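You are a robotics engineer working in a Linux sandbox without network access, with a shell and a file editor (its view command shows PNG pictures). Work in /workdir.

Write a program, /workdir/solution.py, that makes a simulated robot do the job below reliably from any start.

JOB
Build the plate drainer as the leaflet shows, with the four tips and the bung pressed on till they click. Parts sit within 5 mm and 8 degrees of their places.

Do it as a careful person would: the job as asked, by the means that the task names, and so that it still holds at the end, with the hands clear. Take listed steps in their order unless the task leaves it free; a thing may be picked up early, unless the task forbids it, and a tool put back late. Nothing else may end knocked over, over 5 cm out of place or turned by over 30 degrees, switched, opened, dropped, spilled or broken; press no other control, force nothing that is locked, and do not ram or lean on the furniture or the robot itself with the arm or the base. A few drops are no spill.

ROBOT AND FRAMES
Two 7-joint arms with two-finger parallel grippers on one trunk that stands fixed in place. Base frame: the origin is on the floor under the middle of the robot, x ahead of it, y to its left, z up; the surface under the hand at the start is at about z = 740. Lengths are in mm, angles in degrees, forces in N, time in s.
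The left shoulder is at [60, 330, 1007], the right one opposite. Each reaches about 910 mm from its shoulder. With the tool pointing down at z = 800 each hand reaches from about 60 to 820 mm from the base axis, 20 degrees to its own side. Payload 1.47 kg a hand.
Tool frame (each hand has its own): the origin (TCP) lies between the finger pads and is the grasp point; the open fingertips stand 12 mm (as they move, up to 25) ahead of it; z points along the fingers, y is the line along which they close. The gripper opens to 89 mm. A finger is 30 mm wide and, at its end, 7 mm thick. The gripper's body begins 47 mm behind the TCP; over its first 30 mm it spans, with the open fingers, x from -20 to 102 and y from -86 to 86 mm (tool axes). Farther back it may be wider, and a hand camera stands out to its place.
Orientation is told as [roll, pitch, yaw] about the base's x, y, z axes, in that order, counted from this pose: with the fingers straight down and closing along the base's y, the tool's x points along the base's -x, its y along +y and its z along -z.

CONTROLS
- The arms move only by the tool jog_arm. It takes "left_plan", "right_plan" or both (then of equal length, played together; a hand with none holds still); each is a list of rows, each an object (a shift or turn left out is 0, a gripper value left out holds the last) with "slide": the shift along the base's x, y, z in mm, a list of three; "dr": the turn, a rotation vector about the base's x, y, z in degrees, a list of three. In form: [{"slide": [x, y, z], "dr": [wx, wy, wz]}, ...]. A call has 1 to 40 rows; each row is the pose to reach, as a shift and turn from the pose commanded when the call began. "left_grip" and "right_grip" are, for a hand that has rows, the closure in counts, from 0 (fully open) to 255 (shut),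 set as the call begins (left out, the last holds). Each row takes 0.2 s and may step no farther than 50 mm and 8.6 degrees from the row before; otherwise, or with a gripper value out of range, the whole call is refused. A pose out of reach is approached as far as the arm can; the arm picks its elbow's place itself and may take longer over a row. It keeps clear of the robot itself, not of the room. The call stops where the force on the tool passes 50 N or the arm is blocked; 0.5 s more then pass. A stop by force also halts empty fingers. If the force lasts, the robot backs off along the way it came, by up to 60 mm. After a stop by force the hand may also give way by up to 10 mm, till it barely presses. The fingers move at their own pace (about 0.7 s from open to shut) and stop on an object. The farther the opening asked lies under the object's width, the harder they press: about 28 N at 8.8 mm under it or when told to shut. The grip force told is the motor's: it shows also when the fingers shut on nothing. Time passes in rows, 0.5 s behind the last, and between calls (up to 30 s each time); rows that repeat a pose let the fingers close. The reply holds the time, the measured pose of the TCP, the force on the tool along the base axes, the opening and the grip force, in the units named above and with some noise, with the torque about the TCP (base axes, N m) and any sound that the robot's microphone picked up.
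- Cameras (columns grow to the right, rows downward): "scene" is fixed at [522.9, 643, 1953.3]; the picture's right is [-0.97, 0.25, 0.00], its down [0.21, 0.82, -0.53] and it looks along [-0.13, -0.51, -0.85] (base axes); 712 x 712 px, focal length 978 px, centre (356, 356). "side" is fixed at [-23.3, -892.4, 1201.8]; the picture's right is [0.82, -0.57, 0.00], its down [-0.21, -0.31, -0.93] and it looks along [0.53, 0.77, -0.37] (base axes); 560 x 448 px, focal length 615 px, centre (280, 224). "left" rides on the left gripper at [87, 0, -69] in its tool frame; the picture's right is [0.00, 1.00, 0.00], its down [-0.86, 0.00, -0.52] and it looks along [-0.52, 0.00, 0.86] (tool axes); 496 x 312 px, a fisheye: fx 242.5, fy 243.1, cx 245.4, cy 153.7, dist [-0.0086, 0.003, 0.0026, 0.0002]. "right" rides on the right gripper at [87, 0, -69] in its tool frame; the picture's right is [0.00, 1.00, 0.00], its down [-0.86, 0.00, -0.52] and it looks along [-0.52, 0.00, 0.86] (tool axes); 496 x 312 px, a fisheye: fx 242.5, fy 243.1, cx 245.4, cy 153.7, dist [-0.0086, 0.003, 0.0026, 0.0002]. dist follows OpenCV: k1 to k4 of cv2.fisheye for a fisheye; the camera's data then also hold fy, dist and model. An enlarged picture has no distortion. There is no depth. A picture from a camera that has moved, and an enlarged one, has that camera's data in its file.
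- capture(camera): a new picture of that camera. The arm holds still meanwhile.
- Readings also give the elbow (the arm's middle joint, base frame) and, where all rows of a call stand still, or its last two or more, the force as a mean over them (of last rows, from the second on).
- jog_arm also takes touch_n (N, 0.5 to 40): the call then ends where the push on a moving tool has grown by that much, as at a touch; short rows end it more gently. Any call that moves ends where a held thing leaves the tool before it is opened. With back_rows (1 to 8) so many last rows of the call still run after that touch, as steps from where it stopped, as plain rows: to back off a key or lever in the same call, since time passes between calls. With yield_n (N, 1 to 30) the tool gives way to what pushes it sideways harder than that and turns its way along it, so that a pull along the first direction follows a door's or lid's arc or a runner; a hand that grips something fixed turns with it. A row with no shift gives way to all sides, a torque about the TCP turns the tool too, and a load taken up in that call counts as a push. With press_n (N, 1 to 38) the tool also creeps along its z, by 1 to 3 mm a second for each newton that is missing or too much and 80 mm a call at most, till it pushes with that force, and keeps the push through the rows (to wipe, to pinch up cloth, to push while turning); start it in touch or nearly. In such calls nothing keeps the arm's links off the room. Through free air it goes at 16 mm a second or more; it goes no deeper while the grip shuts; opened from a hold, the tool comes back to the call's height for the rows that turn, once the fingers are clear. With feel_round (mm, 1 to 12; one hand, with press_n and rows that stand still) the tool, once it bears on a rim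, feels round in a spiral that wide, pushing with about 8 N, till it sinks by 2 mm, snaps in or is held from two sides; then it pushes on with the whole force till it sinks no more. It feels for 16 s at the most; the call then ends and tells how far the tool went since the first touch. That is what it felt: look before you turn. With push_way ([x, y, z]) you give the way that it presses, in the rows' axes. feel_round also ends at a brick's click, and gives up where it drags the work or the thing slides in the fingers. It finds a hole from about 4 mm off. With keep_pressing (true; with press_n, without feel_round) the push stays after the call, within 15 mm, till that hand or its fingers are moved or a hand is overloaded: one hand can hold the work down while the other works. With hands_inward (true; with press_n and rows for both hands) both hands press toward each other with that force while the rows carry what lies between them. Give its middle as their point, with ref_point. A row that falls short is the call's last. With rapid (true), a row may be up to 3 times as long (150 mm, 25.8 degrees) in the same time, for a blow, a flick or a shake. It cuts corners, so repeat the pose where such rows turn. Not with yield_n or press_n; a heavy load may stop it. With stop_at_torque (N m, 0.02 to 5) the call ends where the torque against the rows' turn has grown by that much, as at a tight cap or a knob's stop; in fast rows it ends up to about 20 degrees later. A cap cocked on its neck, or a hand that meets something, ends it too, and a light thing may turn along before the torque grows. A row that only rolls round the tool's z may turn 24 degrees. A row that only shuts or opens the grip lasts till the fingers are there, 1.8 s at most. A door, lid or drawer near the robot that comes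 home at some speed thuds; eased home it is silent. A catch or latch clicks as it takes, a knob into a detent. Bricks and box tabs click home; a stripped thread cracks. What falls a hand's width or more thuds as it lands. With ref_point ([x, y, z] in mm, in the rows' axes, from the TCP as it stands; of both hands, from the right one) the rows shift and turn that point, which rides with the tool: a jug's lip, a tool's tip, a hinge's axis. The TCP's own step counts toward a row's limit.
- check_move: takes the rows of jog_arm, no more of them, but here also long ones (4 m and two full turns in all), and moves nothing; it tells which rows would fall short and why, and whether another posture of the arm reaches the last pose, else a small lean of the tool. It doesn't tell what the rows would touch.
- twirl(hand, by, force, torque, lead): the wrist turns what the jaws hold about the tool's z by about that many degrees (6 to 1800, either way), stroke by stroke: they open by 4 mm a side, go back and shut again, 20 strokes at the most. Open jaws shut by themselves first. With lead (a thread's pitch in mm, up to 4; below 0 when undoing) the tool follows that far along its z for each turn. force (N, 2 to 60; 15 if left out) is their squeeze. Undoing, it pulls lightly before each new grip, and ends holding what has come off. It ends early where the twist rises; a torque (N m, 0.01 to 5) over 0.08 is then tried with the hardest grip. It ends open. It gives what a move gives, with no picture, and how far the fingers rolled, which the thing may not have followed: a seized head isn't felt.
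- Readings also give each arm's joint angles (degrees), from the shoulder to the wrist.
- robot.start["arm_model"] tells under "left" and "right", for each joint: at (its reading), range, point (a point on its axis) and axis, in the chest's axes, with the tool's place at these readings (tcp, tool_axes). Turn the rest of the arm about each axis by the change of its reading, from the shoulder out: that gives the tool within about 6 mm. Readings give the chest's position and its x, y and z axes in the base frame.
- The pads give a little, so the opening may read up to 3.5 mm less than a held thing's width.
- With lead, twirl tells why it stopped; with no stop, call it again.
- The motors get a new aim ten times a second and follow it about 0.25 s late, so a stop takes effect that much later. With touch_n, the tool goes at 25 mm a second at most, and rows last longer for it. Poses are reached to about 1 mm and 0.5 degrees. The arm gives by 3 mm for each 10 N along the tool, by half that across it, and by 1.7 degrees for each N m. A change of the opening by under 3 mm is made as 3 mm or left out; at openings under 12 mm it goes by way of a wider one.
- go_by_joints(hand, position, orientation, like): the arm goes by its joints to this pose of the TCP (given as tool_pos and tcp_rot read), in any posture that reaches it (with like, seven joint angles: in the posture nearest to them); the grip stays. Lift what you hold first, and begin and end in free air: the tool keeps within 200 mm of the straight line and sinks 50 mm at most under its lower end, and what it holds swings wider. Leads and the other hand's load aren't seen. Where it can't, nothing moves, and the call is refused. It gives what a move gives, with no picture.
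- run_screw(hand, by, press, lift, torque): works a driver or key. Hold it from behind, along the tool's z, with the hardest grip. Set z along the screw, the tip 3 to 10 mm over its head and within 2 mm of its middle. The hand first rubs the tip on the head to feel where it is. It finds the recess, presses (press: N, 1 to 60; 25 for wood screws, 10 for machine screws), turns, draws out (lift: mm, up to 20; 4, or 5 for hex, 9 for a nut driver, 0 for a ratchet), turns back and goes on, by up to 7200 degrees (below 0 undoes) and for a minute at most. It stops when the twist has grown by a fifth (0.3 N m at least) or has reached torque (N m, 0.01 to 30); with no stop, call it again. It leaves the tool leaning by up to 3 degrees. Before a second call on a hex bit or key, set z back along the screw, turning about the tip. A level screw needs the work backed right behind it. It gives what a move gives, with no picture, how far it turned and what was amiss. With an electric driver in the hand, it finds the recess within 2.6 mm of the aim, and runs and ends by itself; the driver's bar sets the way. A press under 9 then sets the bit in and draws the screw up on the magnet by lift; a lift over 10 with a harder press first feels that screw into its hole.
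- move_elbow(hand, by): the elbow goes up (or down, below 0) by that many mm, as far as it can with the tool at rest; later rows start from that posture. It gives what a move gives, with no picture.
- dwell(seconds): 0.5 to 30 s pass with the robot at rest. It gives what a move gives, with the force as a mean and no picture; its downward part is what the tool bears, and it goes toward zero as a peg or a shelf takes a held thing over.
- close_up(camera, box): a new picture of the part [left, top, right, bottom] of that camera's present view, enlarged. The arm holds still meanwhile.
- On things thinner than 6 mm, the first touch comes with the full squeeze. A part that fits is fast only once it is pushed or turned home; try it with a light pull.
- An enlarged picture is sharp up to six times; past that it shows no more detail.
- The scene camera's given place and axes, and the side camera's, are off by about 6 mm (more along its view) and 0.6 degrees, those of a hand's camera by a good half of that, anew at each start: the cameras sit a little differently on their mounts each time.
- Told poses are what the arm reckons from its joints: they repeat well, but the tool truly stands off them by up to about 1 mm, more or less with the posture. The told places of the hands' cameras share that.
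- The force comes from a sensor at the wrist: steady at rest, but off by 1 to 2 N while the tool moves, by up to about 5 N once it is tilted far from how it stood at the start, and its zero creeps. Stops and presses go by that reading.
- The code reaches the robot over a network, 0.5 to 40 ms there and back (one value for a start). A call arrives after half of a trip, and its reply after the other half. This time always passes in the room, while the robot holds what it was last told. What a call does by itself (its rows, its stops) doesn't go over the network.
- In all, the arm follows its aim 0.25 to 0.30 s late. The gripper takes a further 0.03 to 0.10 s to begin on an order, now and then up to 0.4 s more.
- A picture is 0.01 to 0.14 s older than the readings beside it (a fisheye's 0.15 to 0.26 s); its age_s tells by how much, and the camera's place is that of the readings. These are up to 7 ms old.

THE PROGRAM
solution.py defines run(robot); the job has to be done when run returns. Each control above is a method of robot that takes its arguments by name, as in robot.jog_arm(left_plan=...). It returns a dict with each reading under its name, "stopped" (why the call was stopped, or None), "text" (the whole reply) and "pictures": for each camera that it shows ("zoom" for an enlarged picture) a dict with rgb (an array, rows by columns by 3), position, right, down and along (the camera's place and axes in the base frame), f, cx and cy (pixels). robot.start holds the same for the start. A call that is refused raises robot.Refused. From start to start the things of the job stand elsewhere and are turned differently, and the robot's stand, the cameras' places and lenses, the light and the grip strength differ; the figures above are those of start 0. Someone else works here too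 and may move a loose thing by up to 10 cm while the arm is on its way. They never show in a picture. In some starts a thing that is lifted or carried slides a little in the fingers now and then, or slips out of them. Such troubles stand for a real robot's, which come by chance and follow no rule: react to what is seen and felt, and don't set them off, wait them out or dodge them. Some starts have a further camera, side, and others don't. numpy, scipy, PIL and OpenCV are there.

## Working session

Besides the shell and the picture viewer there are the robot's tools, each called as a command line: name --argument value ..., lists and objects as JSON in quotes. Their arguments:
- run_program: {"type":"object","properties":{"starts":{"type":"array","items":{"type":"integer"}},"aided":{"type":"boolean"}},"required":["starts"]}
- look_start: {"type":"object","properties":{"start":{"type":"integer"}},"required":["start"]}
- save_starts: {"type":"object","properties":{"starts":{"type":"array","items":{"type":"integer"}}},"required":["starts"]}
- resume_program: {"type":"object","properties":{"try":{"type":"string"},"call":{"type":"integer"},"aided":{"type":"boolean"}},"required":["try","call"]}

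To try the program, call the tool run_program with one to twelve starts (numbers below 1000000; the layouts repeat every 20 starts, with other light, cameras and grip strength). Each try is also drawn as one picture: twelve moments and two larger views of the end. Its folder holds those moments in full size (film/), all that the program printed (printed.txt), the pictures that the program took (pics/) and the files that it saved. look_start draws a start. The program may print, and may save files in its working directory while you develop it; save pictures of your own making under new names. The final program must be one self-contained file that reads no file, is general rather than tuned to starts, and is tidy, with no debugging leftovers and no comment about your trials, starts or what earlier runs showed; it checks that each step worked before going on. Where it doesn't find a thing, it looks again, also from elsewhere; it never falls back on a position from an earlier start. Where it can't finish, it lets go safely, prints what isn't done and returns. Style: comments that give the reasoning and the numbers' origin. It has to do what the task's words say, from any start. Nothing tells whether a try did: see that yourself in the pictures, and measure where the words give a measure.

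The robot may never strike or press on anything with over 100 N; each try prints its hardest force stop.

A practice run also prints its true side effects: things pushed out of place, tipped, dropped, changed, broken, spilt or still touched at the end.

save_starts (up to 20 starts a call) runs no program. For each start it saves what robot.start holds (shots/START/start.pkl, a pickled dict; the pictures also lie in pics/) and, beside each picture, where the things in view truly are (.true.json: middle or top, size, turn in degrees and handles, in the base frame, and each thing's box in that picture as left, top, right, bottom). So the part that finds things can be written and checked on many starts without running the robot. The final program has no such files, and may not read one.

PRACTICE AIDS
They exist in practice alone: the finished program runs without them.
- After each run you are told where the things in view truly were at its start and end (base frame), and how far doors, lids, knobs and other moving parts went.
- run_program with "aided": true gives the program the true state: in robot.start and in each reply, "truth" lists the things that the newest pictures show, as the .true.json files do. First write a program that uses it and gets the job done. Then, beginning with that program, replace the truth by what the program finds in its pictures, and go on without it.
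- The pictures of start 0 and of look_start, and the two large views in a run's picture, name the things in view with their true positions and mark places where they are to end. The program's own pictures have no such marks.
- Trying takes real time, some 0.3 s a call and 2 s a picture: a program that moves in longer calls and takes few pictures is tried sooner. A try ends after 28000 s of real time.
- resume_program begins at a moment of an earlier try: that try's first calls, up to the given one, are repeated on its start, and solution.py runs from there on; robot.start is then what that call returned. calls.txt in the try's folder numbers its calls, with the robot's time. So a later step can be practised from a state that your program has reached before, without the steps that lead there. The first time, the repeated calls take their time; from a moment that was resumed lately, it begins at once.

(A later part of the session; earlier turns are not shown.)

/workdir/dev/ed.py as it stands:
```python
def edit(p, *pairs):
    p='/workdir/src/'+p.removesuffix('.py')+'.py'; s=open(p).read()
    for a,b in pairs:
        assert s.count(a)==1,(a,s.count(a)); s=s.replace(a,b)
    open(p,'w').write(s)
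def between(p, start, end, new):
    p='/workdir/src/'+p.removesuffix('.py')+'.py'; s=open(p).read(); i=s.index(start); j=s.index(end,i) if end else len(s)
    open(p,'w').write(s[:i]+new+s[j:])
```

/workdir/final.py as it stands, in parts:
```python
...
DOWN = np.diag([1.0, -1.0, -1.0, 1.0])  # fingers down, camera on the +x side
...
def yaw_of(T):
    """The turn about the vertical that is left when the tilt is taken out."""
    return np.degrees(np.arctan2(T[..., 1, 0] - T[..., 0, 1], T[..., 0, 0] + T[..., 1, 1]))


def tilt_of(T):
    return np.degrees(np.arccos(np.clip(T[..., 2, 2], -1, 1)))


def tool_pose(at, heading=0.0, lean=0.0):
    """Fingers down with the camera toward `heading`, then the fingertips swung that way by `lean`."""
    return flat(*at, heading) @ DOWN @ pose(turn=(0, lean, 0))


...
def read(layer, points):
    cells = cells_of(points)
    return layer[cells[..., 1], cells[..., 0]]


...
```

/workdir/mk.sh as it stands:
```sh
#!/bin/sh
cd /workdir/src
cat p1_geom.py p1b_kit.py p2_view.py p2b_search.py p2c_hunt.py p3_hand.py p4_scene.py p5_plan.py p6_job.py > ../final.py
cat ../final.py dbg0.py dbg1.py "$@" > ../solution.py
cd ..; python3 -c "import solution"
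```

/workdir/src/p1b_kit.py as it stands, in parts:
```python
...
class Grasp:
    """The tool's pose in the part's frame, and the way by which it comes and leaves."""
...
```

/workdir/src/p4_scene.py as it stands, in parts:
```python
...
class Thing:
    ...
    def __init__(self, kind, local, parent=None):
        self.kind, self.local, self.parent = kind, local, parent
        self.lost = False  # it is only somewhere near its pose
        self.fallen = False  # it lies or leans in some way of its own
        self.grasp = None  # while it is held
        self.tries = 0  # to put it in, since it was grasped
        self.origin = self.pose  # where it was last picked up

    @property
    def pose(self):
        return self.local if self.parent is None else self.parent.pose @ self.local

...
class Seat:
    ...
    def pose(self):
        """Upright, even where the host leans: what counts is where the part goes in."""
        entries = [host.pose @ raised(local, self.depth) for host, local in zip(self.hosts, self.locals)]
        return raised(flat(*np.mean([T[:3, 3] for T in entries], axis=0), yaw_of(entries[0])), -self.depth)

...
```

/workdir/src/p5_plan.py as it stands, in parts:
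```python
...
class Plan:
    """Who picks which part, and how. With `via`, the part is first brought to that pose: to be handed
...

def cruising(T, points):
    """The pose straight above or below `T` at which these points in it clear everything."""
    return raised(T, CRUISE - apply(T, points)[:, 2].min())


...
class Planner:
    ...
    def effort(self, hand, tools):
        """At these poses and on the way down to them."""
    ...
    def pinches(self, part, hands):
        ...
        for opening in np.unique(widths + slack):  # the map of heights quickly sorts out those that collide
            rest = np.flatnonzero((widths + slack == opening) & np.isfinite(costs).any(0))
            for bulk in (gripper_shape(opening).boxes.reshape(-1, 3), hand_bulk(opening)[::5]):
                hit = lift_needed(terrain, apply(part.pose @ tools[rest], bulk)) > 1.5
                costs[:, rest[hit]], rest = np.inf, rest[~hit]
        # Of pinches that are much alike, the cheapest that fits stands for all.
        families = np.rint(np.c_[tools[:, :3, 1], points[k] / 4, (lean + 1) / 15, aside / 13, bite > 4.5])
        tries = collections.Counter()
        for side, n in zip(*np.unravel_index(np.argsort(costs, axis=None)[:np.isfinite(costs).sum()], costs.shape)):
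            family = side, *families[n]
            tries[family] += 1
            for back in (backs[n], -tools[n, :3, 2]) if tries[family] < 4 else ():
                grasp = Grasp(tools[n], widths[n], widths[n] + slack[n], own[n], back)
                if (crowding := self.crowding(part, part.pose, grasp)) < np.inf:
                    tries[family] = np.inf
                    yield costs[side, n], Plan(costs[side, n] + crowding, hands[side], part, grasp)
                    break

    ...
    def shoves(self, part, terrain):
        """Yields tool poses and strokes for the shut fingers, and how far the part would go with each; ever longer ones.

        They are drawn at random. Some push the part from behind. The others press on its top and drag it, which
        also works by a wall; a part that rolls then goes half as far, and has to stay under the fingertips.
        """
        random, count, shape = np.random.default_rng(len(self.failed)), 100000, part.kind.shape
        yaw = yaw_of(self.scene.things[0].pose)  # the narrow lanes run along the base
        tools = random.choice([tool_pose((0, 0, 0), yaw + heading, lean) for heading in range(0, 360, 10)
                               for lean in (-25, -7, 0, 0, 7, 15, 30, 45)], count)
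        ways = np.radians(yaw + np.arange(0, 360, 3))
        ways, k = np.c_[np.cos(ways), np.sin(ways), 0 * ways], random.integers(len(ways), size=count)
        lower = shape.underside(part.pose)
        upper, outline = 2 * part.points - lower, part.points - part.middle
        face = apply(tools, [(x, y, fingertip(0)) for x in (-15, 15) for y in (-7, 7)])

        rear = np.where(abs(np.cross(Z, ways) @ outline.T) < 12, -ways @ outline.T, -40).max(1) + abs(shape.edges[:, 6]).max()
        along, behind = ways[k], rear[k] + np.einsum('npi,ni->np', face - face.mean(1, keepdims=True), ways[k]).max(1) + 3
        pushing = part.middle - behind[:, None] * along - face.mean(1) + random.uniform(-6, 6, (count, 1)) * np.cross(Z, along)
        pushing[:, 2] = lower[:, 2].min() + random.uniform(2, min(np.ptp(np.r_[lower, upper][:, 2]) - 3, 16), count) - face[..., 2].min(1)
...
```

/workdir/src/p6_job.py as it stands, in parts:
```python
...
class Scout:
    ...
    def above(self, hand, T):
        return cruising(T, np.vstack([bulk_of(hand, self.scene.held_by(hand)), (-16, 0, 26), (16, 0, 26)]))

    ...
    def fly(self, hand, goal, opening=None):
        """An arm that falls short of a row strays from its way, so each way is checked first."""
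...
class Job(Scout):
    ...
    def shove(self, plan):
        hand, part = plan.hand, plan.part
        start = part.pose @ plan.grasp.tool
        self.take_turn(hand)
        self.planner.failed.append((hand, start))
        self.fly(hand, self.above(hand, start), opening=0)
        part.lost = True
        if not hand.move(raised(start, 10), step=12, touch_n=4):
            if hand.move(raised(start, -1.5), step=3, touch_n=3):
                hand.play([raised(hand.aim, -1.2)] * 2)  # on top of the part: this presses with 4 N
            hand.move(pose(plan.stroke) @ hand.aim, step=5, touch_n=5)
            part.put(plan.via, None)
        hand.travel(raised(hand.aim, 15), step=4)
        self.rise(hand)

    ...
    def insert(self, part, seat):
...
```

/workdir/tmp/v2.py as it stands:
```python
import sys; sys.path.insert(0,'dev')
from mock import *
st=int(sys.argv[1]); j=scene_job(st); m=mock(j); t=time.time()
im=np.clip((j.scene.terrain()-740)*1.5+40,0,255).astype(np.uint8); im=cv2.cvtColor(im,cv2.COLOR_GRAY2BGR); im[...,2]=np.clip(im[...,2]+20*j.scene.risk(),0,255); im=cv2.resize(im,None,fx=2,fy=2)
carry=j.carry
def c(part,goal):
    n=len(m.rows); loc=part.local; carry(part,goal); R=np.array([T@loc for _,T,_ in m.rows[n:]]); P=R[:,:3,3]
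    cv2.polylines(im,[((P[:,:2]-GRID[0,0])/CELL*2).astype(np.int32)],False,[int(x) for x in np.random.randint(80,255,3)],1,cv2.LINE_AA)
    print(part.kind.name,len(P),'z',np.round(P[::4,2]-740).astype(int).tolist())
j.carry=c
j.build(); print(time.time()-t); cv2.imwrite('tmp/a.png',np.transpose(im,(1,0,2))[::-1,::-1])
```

View /workdir/tmp/a.png

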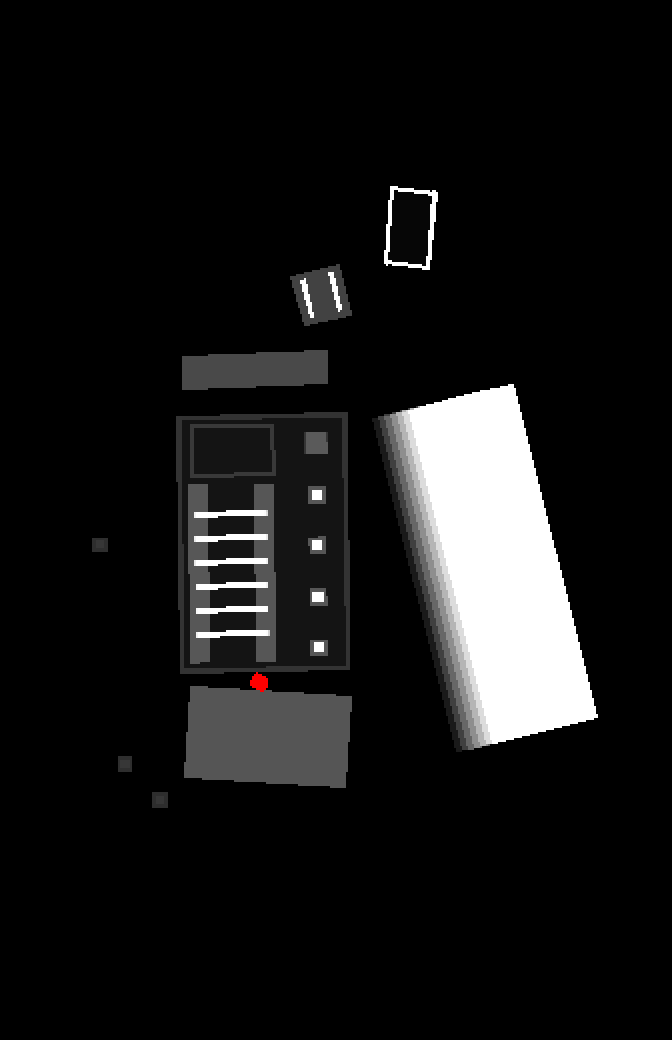

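```bash
cd /workdir && cat > tmp/edit.py <<'E'
import sys; sys.path.insert(0,'dev')
from ed import *
edit('src/p5_plan.py',
("""        costs = np.array([np.maximum(self.effort(hand, tools), self.effort(hand, ends)) / 3 for hand in self.hands]) \\
            + read(cramp, points + shifts[:, None]).mean(1) + (tilt_of(tools @ DOWN) / 25) ** 2 + norm(strokes, axis=1) / 100
        plans, where = {}, part.pose
        for side, n in zip(*np.unravel_index(np.argsort(costs, axis=None)[:np.isfinite(costs).sum()], costs.shape)):
            grasp = Grasp(inv(where) @ tools[n], 0, 0)
            plans.setdefault(tuple(shifts[n] // 15), Plan(costs[side, n], self.hands[side], part, grasp, pose(shifts[n]) @ where, stroke=strokes[n]))
""",
"""        costs = np.array([np.maximum(hand.effort(tools), hand.effort(ends)) / 3 for hand in self.hands])
        costs += read(cramp, points + shifts[:, None]).mean(1) + (tilt_of(tools @ DOWN) / 25) ** 2 + norm(strokes, axis=1) / 100
        for place in part.shoved_from:  # never back to where it was stuck before
            costs += 20 * np.exp(-norm(part.middle + shifts - place, axis=1) / 15)
        plans, where = {}, part.pose
        for side, n in cheapest_first(costs):
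            plan = Plan(costs[side, n], self.hands[side], part, Grasp(inv(where) @ tools[n], 0, 0), stroke=strokes[n])
            plans.setdefault(tuple(shifts[n] // 15), replace(plan, via=pose(shifts[n]) @ where))
"""),
("""        for side, n in zip(*np.unravel_index(np.argsort(costs, axis=None)[:np.isfinite(costs).sum()], costs.shape)):
            family =""","""        for side, n in cheapest_first(costs):
            family ="""),
("""def cruising(T, points):""",'''def cheapest_first(costs):
    """The indices of the finite costs in a table."""
    return zip(*np.unravel_index(np.argsort(costs, axis=None)[:np.isfinite(costs).sum()], costs.shape))


def cruising(T, points):'''),
)
edit('src/p4_scene.py',("""        self.origin = self.pose  # where it was last picked up
""","""        self.origin = self.pose  # where it was last picked up
        self.shoved_from = []
"""))
edit('src/p6_job.py',("""        self.planner.failed.append((hand, start))
        self.fly(hand, self.above(hand, start), opening=0)
""","""        self.planner.failed.append((hand, start))
        part.shoved_from.append(part.middle)
        self.fly(hand, self.above(hand, start), opening=0)
"""))
E
python3 tmp/edit.py && ./mk.sh && grep -n "shove" -A8 dev/mock.py | head -40; grep -n "def job_at" -A28 dev/off.py; cat src/dbg1.py
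```

```text
44:def job_at(d, n):
45-    """A Job as it stood at snapshot n of a run."""
46-    S = pk(d, 'snaps')[n]; r = Rb(); r.start = pickle.load(open('/workdir/shots/0/start.pkl', 'rb')); j = Job(r); sc = j.scene
47-    for k in ('clutter', 'safe'): setattr(sc, k, np.unpackbits(S[k])[:GRID[..., 0].size].reshape(GRID.shape[:2]))
48-    for e in S['things']:
49-        t = Thing(KINDS[e['kind']], e['pose']); t.lost, t.fallen = e['lost'], e['fallen']; sc.things.append(t)
50-    j.base = sc.things[0]; sc.steps = leaflet_steps(j.base); seats = list(itertools.chain(*sc.steps))
51-    for e, t in zip(S['things'], sc.things):
52-        pass
53-    for kind in (RAIL, HOOP, BUNG, PRONG, TIP, HOLDER, DIVIDER):
54-        for e, t in zip(S['things'], sc.things):
55-            if e['seat'] is not None and t.kind is kind: min([s for s in seats if s.kind is kind and all(s.hosts)], key=lambda s: norm(apply(s.pose, kind.shape.middle) - t.middle)).part = t
56-    return j, S
import traceback
_fit = Fit.__init__
QUIET = [0]
def fit_init(self, shape, T, views, play, axes=None, others=()):
    _fit(self, shape, T, views, play, axes, others)
    if not QUIET[0]:
        name = next((k.name for k in ALLK if k.shape is shape), 'other')
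        LOG('     fit', name, [getattr(v, 'n', -1) for v in views], 'sup %.2f n %d' % (self.support, self.seen), np.round(self.change, 1).tolist())
        FITS.append(dict(name=name, T=T, views=[getattr(v, 'n', -1) for v in views], play=play, axes=self.axes, out=self.pose, support=self.support,
                         others=[(next((k.name for k in ALLK if k.shape is s), None), w) for s, w in others]))
        DUMP('fits', FITS[-1])
FITS = []
Fit.__init__ = fit_init
ALLK = [LEAFLET, BASE, RAIL, HOOP, BUNG, PRONG, TIP, HOLDER, DIVIDER] + [s[0] for s in KIT if s[2]]
_search = search
def search(look, views, count, others, *a, **k):
    QUIET[0] += 1; r = _search(look, views, count, others, *a, **k); QUIET[0] -= 1
    LOG('  search', look.colour, look.height, [('%.2f/%.2f' % (m, f.support), np.round(twist(f.pose)).astype(int).tolist()) for m, f in r])
    return r
def _wrap(name, C=None):
    C = C or Job; f = getattr(C, name)
    def g(self, *a, **k):
        kind = next((x.kind.name for x in a if hasattr(x, 'kind')), '') or next((x.part.kind.name for x in a if isinstance(x, Plan)), '')
        TAG[0] = name + ' ' + kind
        LOG('==', name, kind, 't=%.0f' % self.hands[0].state['t'])
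        t0 = time.process_time()
        if name in ('locate', 'plan', 'inspect'): snap(name)
        try: r = f(self, *a, **k)
        except Trouble as t: LOG('!! TROUBLE in', name, t); raise
        if isinstance(r, Plan): LOG('   plan', r.hand.name, 'cost %.1f' % r.cost, 'lean %.0f' % tilt_of(r.grasp.tool @ DOWN), 'at', np.round(r.part.pose[:3, 3]).tolist(), 'w', r.grasp.width, 'world lean %.0f' % tilt_of(r.part.pose @ r.grasp.tool @ DOWN), 'HANDOVER' if r.taker else 'SETDOWN' if r.via is not None else '', '%.1fs' % (time.process_time() - t0))
        return r
    setattr(C, name, g)
for _n in ('calibrate', 'survey', 'pick', 'insert', 'find_again', 'locate', 'hand_over', 'set_down', 'inspect'): _wrap(_n)
_wrap('plan', Planner)
JOB, SNAPS = [], []
_init = Job.__init__
def init(self, robot): _init(self, robot); JOB.append(self)
Job.__init__ = init
def snap(name):
    j = JOB[0]; sc = j.scene; seats = list(itertools.chain(*sc.steps))
    SNAPS.append(dict(what=name, view=len(VIEWS), grey={h.name: h.grey for h in j.hands}, hands=[h.pose for h in j.hands], clutter=np.packbits(sc.clutter), safe=np.packbits(sc.safe),
        things=[dict(kind=t.kind.name, pose=t.pose, lost=t.lost, fallen=t.fallen, stand=t.parent is not None, seat=next((k for k, s in enumerate(seats) if s.part is t), None)) for t in sc.things]))
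    DUMP('snaps', SNAPS[-1]); LOG('   snap', len(SNAPS) - 1)
_guesses = Volume.guesses
def guesses(self, count):
    r = _guesses(self, count); LOG('   guesses', [('%.2f' % s, np.round(apply(T, self.kind.shape.middle)).astype(int).tolist()) for s, T in r]); return r
Volume.guesses = guesses
_ff = fit_fallen
def fit_fallen(kind, T, views, others, shift, twins=()):
    QUIET[0] += 1; r = _ff(kind, T, views, others, shift, twins); QUIET[0] -= 1
    LOG('     fallen', kind.name, [v.n for v in views], 'sup %.2f n %d' % (r.support, r.seen), np.round(apply(r.pose, kind.shape.middle), 1).tolist(), 'tilt %.0f' % tilt_of(r.pose))
    FITS.append(dict(name=kind.name, views=[v.n for v in views], out=r.pose, support=r.support)); DUMP('fits', FITS[-1])
    return r
_note = Job.note
def note(self, part, T):
    _note(self, part, T); LOG('   FOUND', part.kind.name, np.round(part.middle).tolist(), 'tilt %.0f' % tilt_of(T), 'seated' if part.parent else 'fallen' if part.fallen else 'standing')
Job.note = note
_soh = shift_over_hole
def shift_over_hole(*a):
    r = _soh(*a); LOG('   LEG', r); return r
_lower = Job.lower
def lower(self, hand, T, depth, *a):
    r = _lower(self, hand, T, depth, *a); LOG('   LOWER touched', bool(r[0]), 'left %.1f of %.1f' % (r[1], depth)); return r
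Job.lower = lower
_run = run
def run(robot):
    try: _run(robot)
    except Exception: LOG(traceback.format_exc()); print(traceback.format_exc()[-700:])
_print = print
def print(*a):
    LOG('PRINT', *a)
    if not str(a[0]).startswith('Trying'): _print(*a)Traceback (most recent call last):
  File "/workdir/tmp/edit.py", line 3, in <module>
    edit('src/p5_plan.py',
    ~~~~^^^^^^^^^^^^^^^^^^
    ("""        costs = np.array([np.maximum(self.effort(hand, tools), self.effort(hand, ends)) / 3 for hand in self.hands]) \\
    ^^^^^^^^^^^^^^^^^^^^^^^^^^^^^^^^^^^^^^^^^^^^^^^^^^^^^^^^^^^^^^^^^^^^^^^^^^^^^^^^^^^^^^^^^^^^^^^^^^^^^^^^^^^^^^^^^^^^^^^^^^^
    ...<23 lines>...
    def cruising(T, points):'''),
    ^^^^^^^^^^^^^^^^^^^^^^^^^^^^^
    )
    ^
  File "/workdir/dev/ed.py", line 2, in edit
    p='/workdir/src/'+p.removesuffix('.py')+'.py'; s=open(p).read()
                                                     ~~~~^^^
FileNotFoundError: [Errno 2] No such file or directory: '/workdir/src/src/p5_plan.py'
```

```bash
cd /workdir && sed -i "s#'src/p#'p#; s#np.maximum(hand.effort(tools), hand.effort(ends)) / 3#np.maximum(self.effort(hand, tools), self.effort(hand, ends)) / 3#" tmp/edit.py && python3 tmp/edit.py && sed -i "s/'set_down', 'inspect'): _wrap/'set_down', 'inspect', 'shove'): _wrap/; s/'HANDOVER' if r.taker else 'SETDOWN'/'SHOVE %s' % np.round(r.stroke) if r.stroke is not None else 'HANDOVER' if r.taker else 'SETDOWN'/" src/dbg1.py && ./mk.sh && time python3 tmp/y3.py 2>&1 | tail -30; cat src/e_drop2.py
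```

```text
023_start1 29 tip [434. 212. 748.] 91.40446382618943
   left at [-174.   -7.    8.] hd 140 lean 7 cost 13.4 SHOVE [-15.   2.   0.] -> [-13.  -2.   0.] 2.6s
   right at [-172.  -19.    7.] hd 140 lean 7 cost 33.3 SHOVE [15. -1. -0.] -> [13.  3.  0.] 2.6s
   left at [-175.   -6.    7.] hd 150 lean 7 cost 33.4 SHOVE [-25.   0.   0.] -> [-22.  -5.   0.] 2.9s
   right at [-169.  -28.   12.] hd -180 lean 0 cost 20.2 SHOVE [-23.  11.   0.] -> [-17.   2.   0.] 4.5s
   right at [-171.  -45.    9.] hd -90 lean 0 cost 39.2 SHOVE [14. -6. -0.] -> [10. -1.  0.] 3.4s
   right at [-170.  -35.   12.] hd 90 lean 30 cost 19.4 SHOVE [70.  6.  0.] -> [67.  6.  0.] 4.4s
   left at [-177.   32.    7.] hd 10 lean 15 cost 16.8 SHOVE [14. -6. -0.] -> [10. -1.  0.] 3.2s
   left at [-176.   42.    7.] hd 170 lean 7 cost 19.1 SHOVE [15.  1.  0.] -> [13.  4.  0.] 5.0s
   left at [-180.   55.    7.] hd -180 lean 7 cost 20.0 SHOVE [15. -3. -0.] -> [12.  2.  0.] 3.7s
   left at [-182.   68.    7.] hd 140 lean 7 cost 20.8 SHOVE [14. -6. -0.] -> [11. -0.  0.] 3.8s
  FAILED
023_start1 38 tip [490.   8. 756.] 1.4237664904834995
   left at [29. 53. 15.] hd 0 lean 0 cost 11.0 SHOVE [-15.   0.   0.] -> [-12.   0.   0.] 3.8s
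   left at [29. 41. 15.] hd 91 lean 0 cost 21.2 SD 2.7s
   right at [-65. 151.   8.] hd 151 lean 12 cost 3.1 direct 0.4s
  done
023_start11 31 tip [ 378. -160.  755.] 89.78992290363584
   left at [-84.  85.  15.] hd 100 lean 25 cost 13.2 SHOVE [ 36. -17.   0.] -> [ 33. -16.   0.] 3.1s
   left at [-97.  50.  15.] hd 93 lean 5 cost 30.5 HO 1.8s
  done
023_start1 53 holder [ 438. -154.  790.] 52.910073519478736
   right at [193.   3.  49.] hd -2 lean 53 cost 5.6 direct 0.4s
  done
# deliberate drops for development: each part of these kinds once, 1.3 to 5.5 s after lift-off; seats that cannot be filled are skipped
import random as _r
DROP = dict(p=1.0, kinds=('bung', 'prong', 'tip', 'holder', 'divider'), rng=None, done=set())
_carry = Job.carry
def carry(self, part, goal):
    hand = part.parent
    rng = DROP['rng'] = DROP['rng'] or _r.Random(int(self.base.pose[0, 3] * 1000))
    if id(part) in DROP['done'] or part.kind.name not in DROP['kinds']: return _carry(self, part, goal)
    DROP['done'].add(id(part))
    if rng.random() > DROP['p']: return _carry(self, part, goal)
    rows = low_way(self.scene, hand, part, goal); k = rng.randrange(5, min(len(rows), 27) + 1)
    hand.follow(rows[:k - 1]); hand.play((rows[k - 1:] + [goal] * 3)[:3], opening=part.grasp.width + 9)
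    hand.play([raised(hand.aim, 25)] * 2)
    hand.move(raised(hand.aim, 30)); hand.grip(0); LOG('   DROPPED at row %d of %d' % (k, len(rows)), np.round(part.middle).tolist())
    raise Trouble('test drop')
Job.carry = carry
_fill = Job.fill_seats
def fill_seats(self):
    for _ in range(8):
        try: return _fill(self)
        except (Trouble, Hopeless) as e:
            seat = self.scene.open_seats()[0]; print('SKIP', seat.kind.name, e)
            if self.held(): raise
            for t in self.scene.things:
                if t.lost and t.kind is seat.kind: self.scene.things.remove(t); break
            else:
                for t in self.scene.things:
                    if t.fallen and t.kind is seat.kind: t.kind = replace(t.kind); t.fallen = False; break
            for row in self.scene.steps:
                row[:] = [s for s in row if s is not seat and seat not in s.bearers]
Job.fill_seats = fill_seats
real	0m53.316s
user	0m48.096s
sys	0m4.389s
```

```bash
cd /workdir && cat > tmp/edit.py <<'E'
import sys; sys.path.insert(0,'dev')
from ed import *
edit('p5_plan',
("""        yaw = yaw_of(self.scene.things[0].pose)  # the narrow lanes run along the base
        tools = random.choice([tool_pose((0, 0, 0), yaw + heading, lean) for heading in range(0, 360, 10)
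                               for lean in (-25, -7, 0, 0, 7, 15, 30, 45)], count)
        ways = np.radians(yaw + np.arange(0, 360, 3))
        ways, k =""","""        lanes = np.add.outer(np.arange(0, 360, 90), np.linspace(-7, 7, 15))  # the narrow ones run along the base's walls
        angles = yaw_of(self.scene.things[0].pose) + np.r_[np.arange(0, 360, 6), lanes.ravel()]
        tools = random.choice([tool_pose((0, 0, 0), heading, lean) for heading in angles
                               for lean in (-25, -7, 0, 0, 7, 15, 30, 45)], count)
        ways = np.radians(angles)
        ways, k ="""))
E
python3 tmp/edit.py && ./mk.sh && time python3 tmp/y3.py 2>&1 | tail -30; python3 tmp/v2.py 3 | tail -5
```

```text
023_start1 29 tip [434. 212. 748.] 91.40446382618943
   right at [-174.   -7.    8.] hd 91 lean 15 cost 13.0 SHOVE [-15.  -0.   0.] -> [-12.  -0.   0.] 3.2s
   right at [-174.  -19.    7.] hd 174 lean 7 cost 17.6 SHOVE [-15.   2.   0.] -> [-13.  -2.   0.] 2.6s
   left at [-172.  -31.    8.] hd 173 lean 7 cost 41.0 SHOVE [15.  0.  0.] -> [13.  3.  0.] 2.8s
   right at [-175.  -18.    7.] hd 42 lean 15 cost 34.1 SHOVE [-25.   3.   0.] -> [-21.  -4.   0.] 2.9s
   right at [-171.  -39.    8.] hd -162 lean 7 cost 55.8 SHOVE [15.  2.  0.] -> [13.  4.  0.] 3.1s
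   left at [-176.  -26.    7.] hd -144 lean 7 cost 42.8 SHOVE [-25.  -0.   0.] -> [-22.  -5.   0.] 2.8s
   right at [-170.  -47.   11.] hd -94 lean 25 cost 22.5 SHOVE [-25.   3.   0.] -> [-22.   2.   0.] 5.0s
   right at [-172.  -69.    7.] hd -108 lean 25 cost 41.3 SHOVE [15.  0.  0.] -> [12.  0.  0.] 2.8s
   ** no hand can get at the tip
  FAILED
023_start1 38 tip [490.   8. 756.] 1.4237664904834995
   left at [29. 53. 15.] hd 2 lean 0 cost 11.3 SHOVE [-15.  -1.   0.] -> [-15.  -1.   0.] 3.8s
   left at [31. 38. 15.] hd 96 lean 0 cost 22.5 SD 2.6s
   left at [-65. 151.   8.] hd 11 lean 12 cost 3.1 direct 0.4s
  done
023_start11 31 tip [ 378. -160.  755.] 89.78992290363584
   left at [-84.  85.  15.] hd 97 lean 25 cost 13.1 SHOVE [ 35. -19.   0.] -> [ 32. -18.   0.] 3.2s
   left at [-99.  51.  15.] hd 93 lean 5 cost 29.9 HO 1.6s
  done
023_start1 53 holder [ 438. -154.  790.] 52.910073519478736
   right at [193.   3.  49.] hd -2 lean 53 cost 5.6 direct 0.4s
  done
tip 34 z [7, 41, 41, 14, 14, 67, 108, 139, 137]
holder 18 z [10, 40, 40, 40, 35]
divider 20 z [15, 37, 40, 101, 110]
divider 20 z [15, 37, 40, 101, 110]
11.270127058029175
real	0m44.109s
user	0m39.807s
sys	0m3.623s
```

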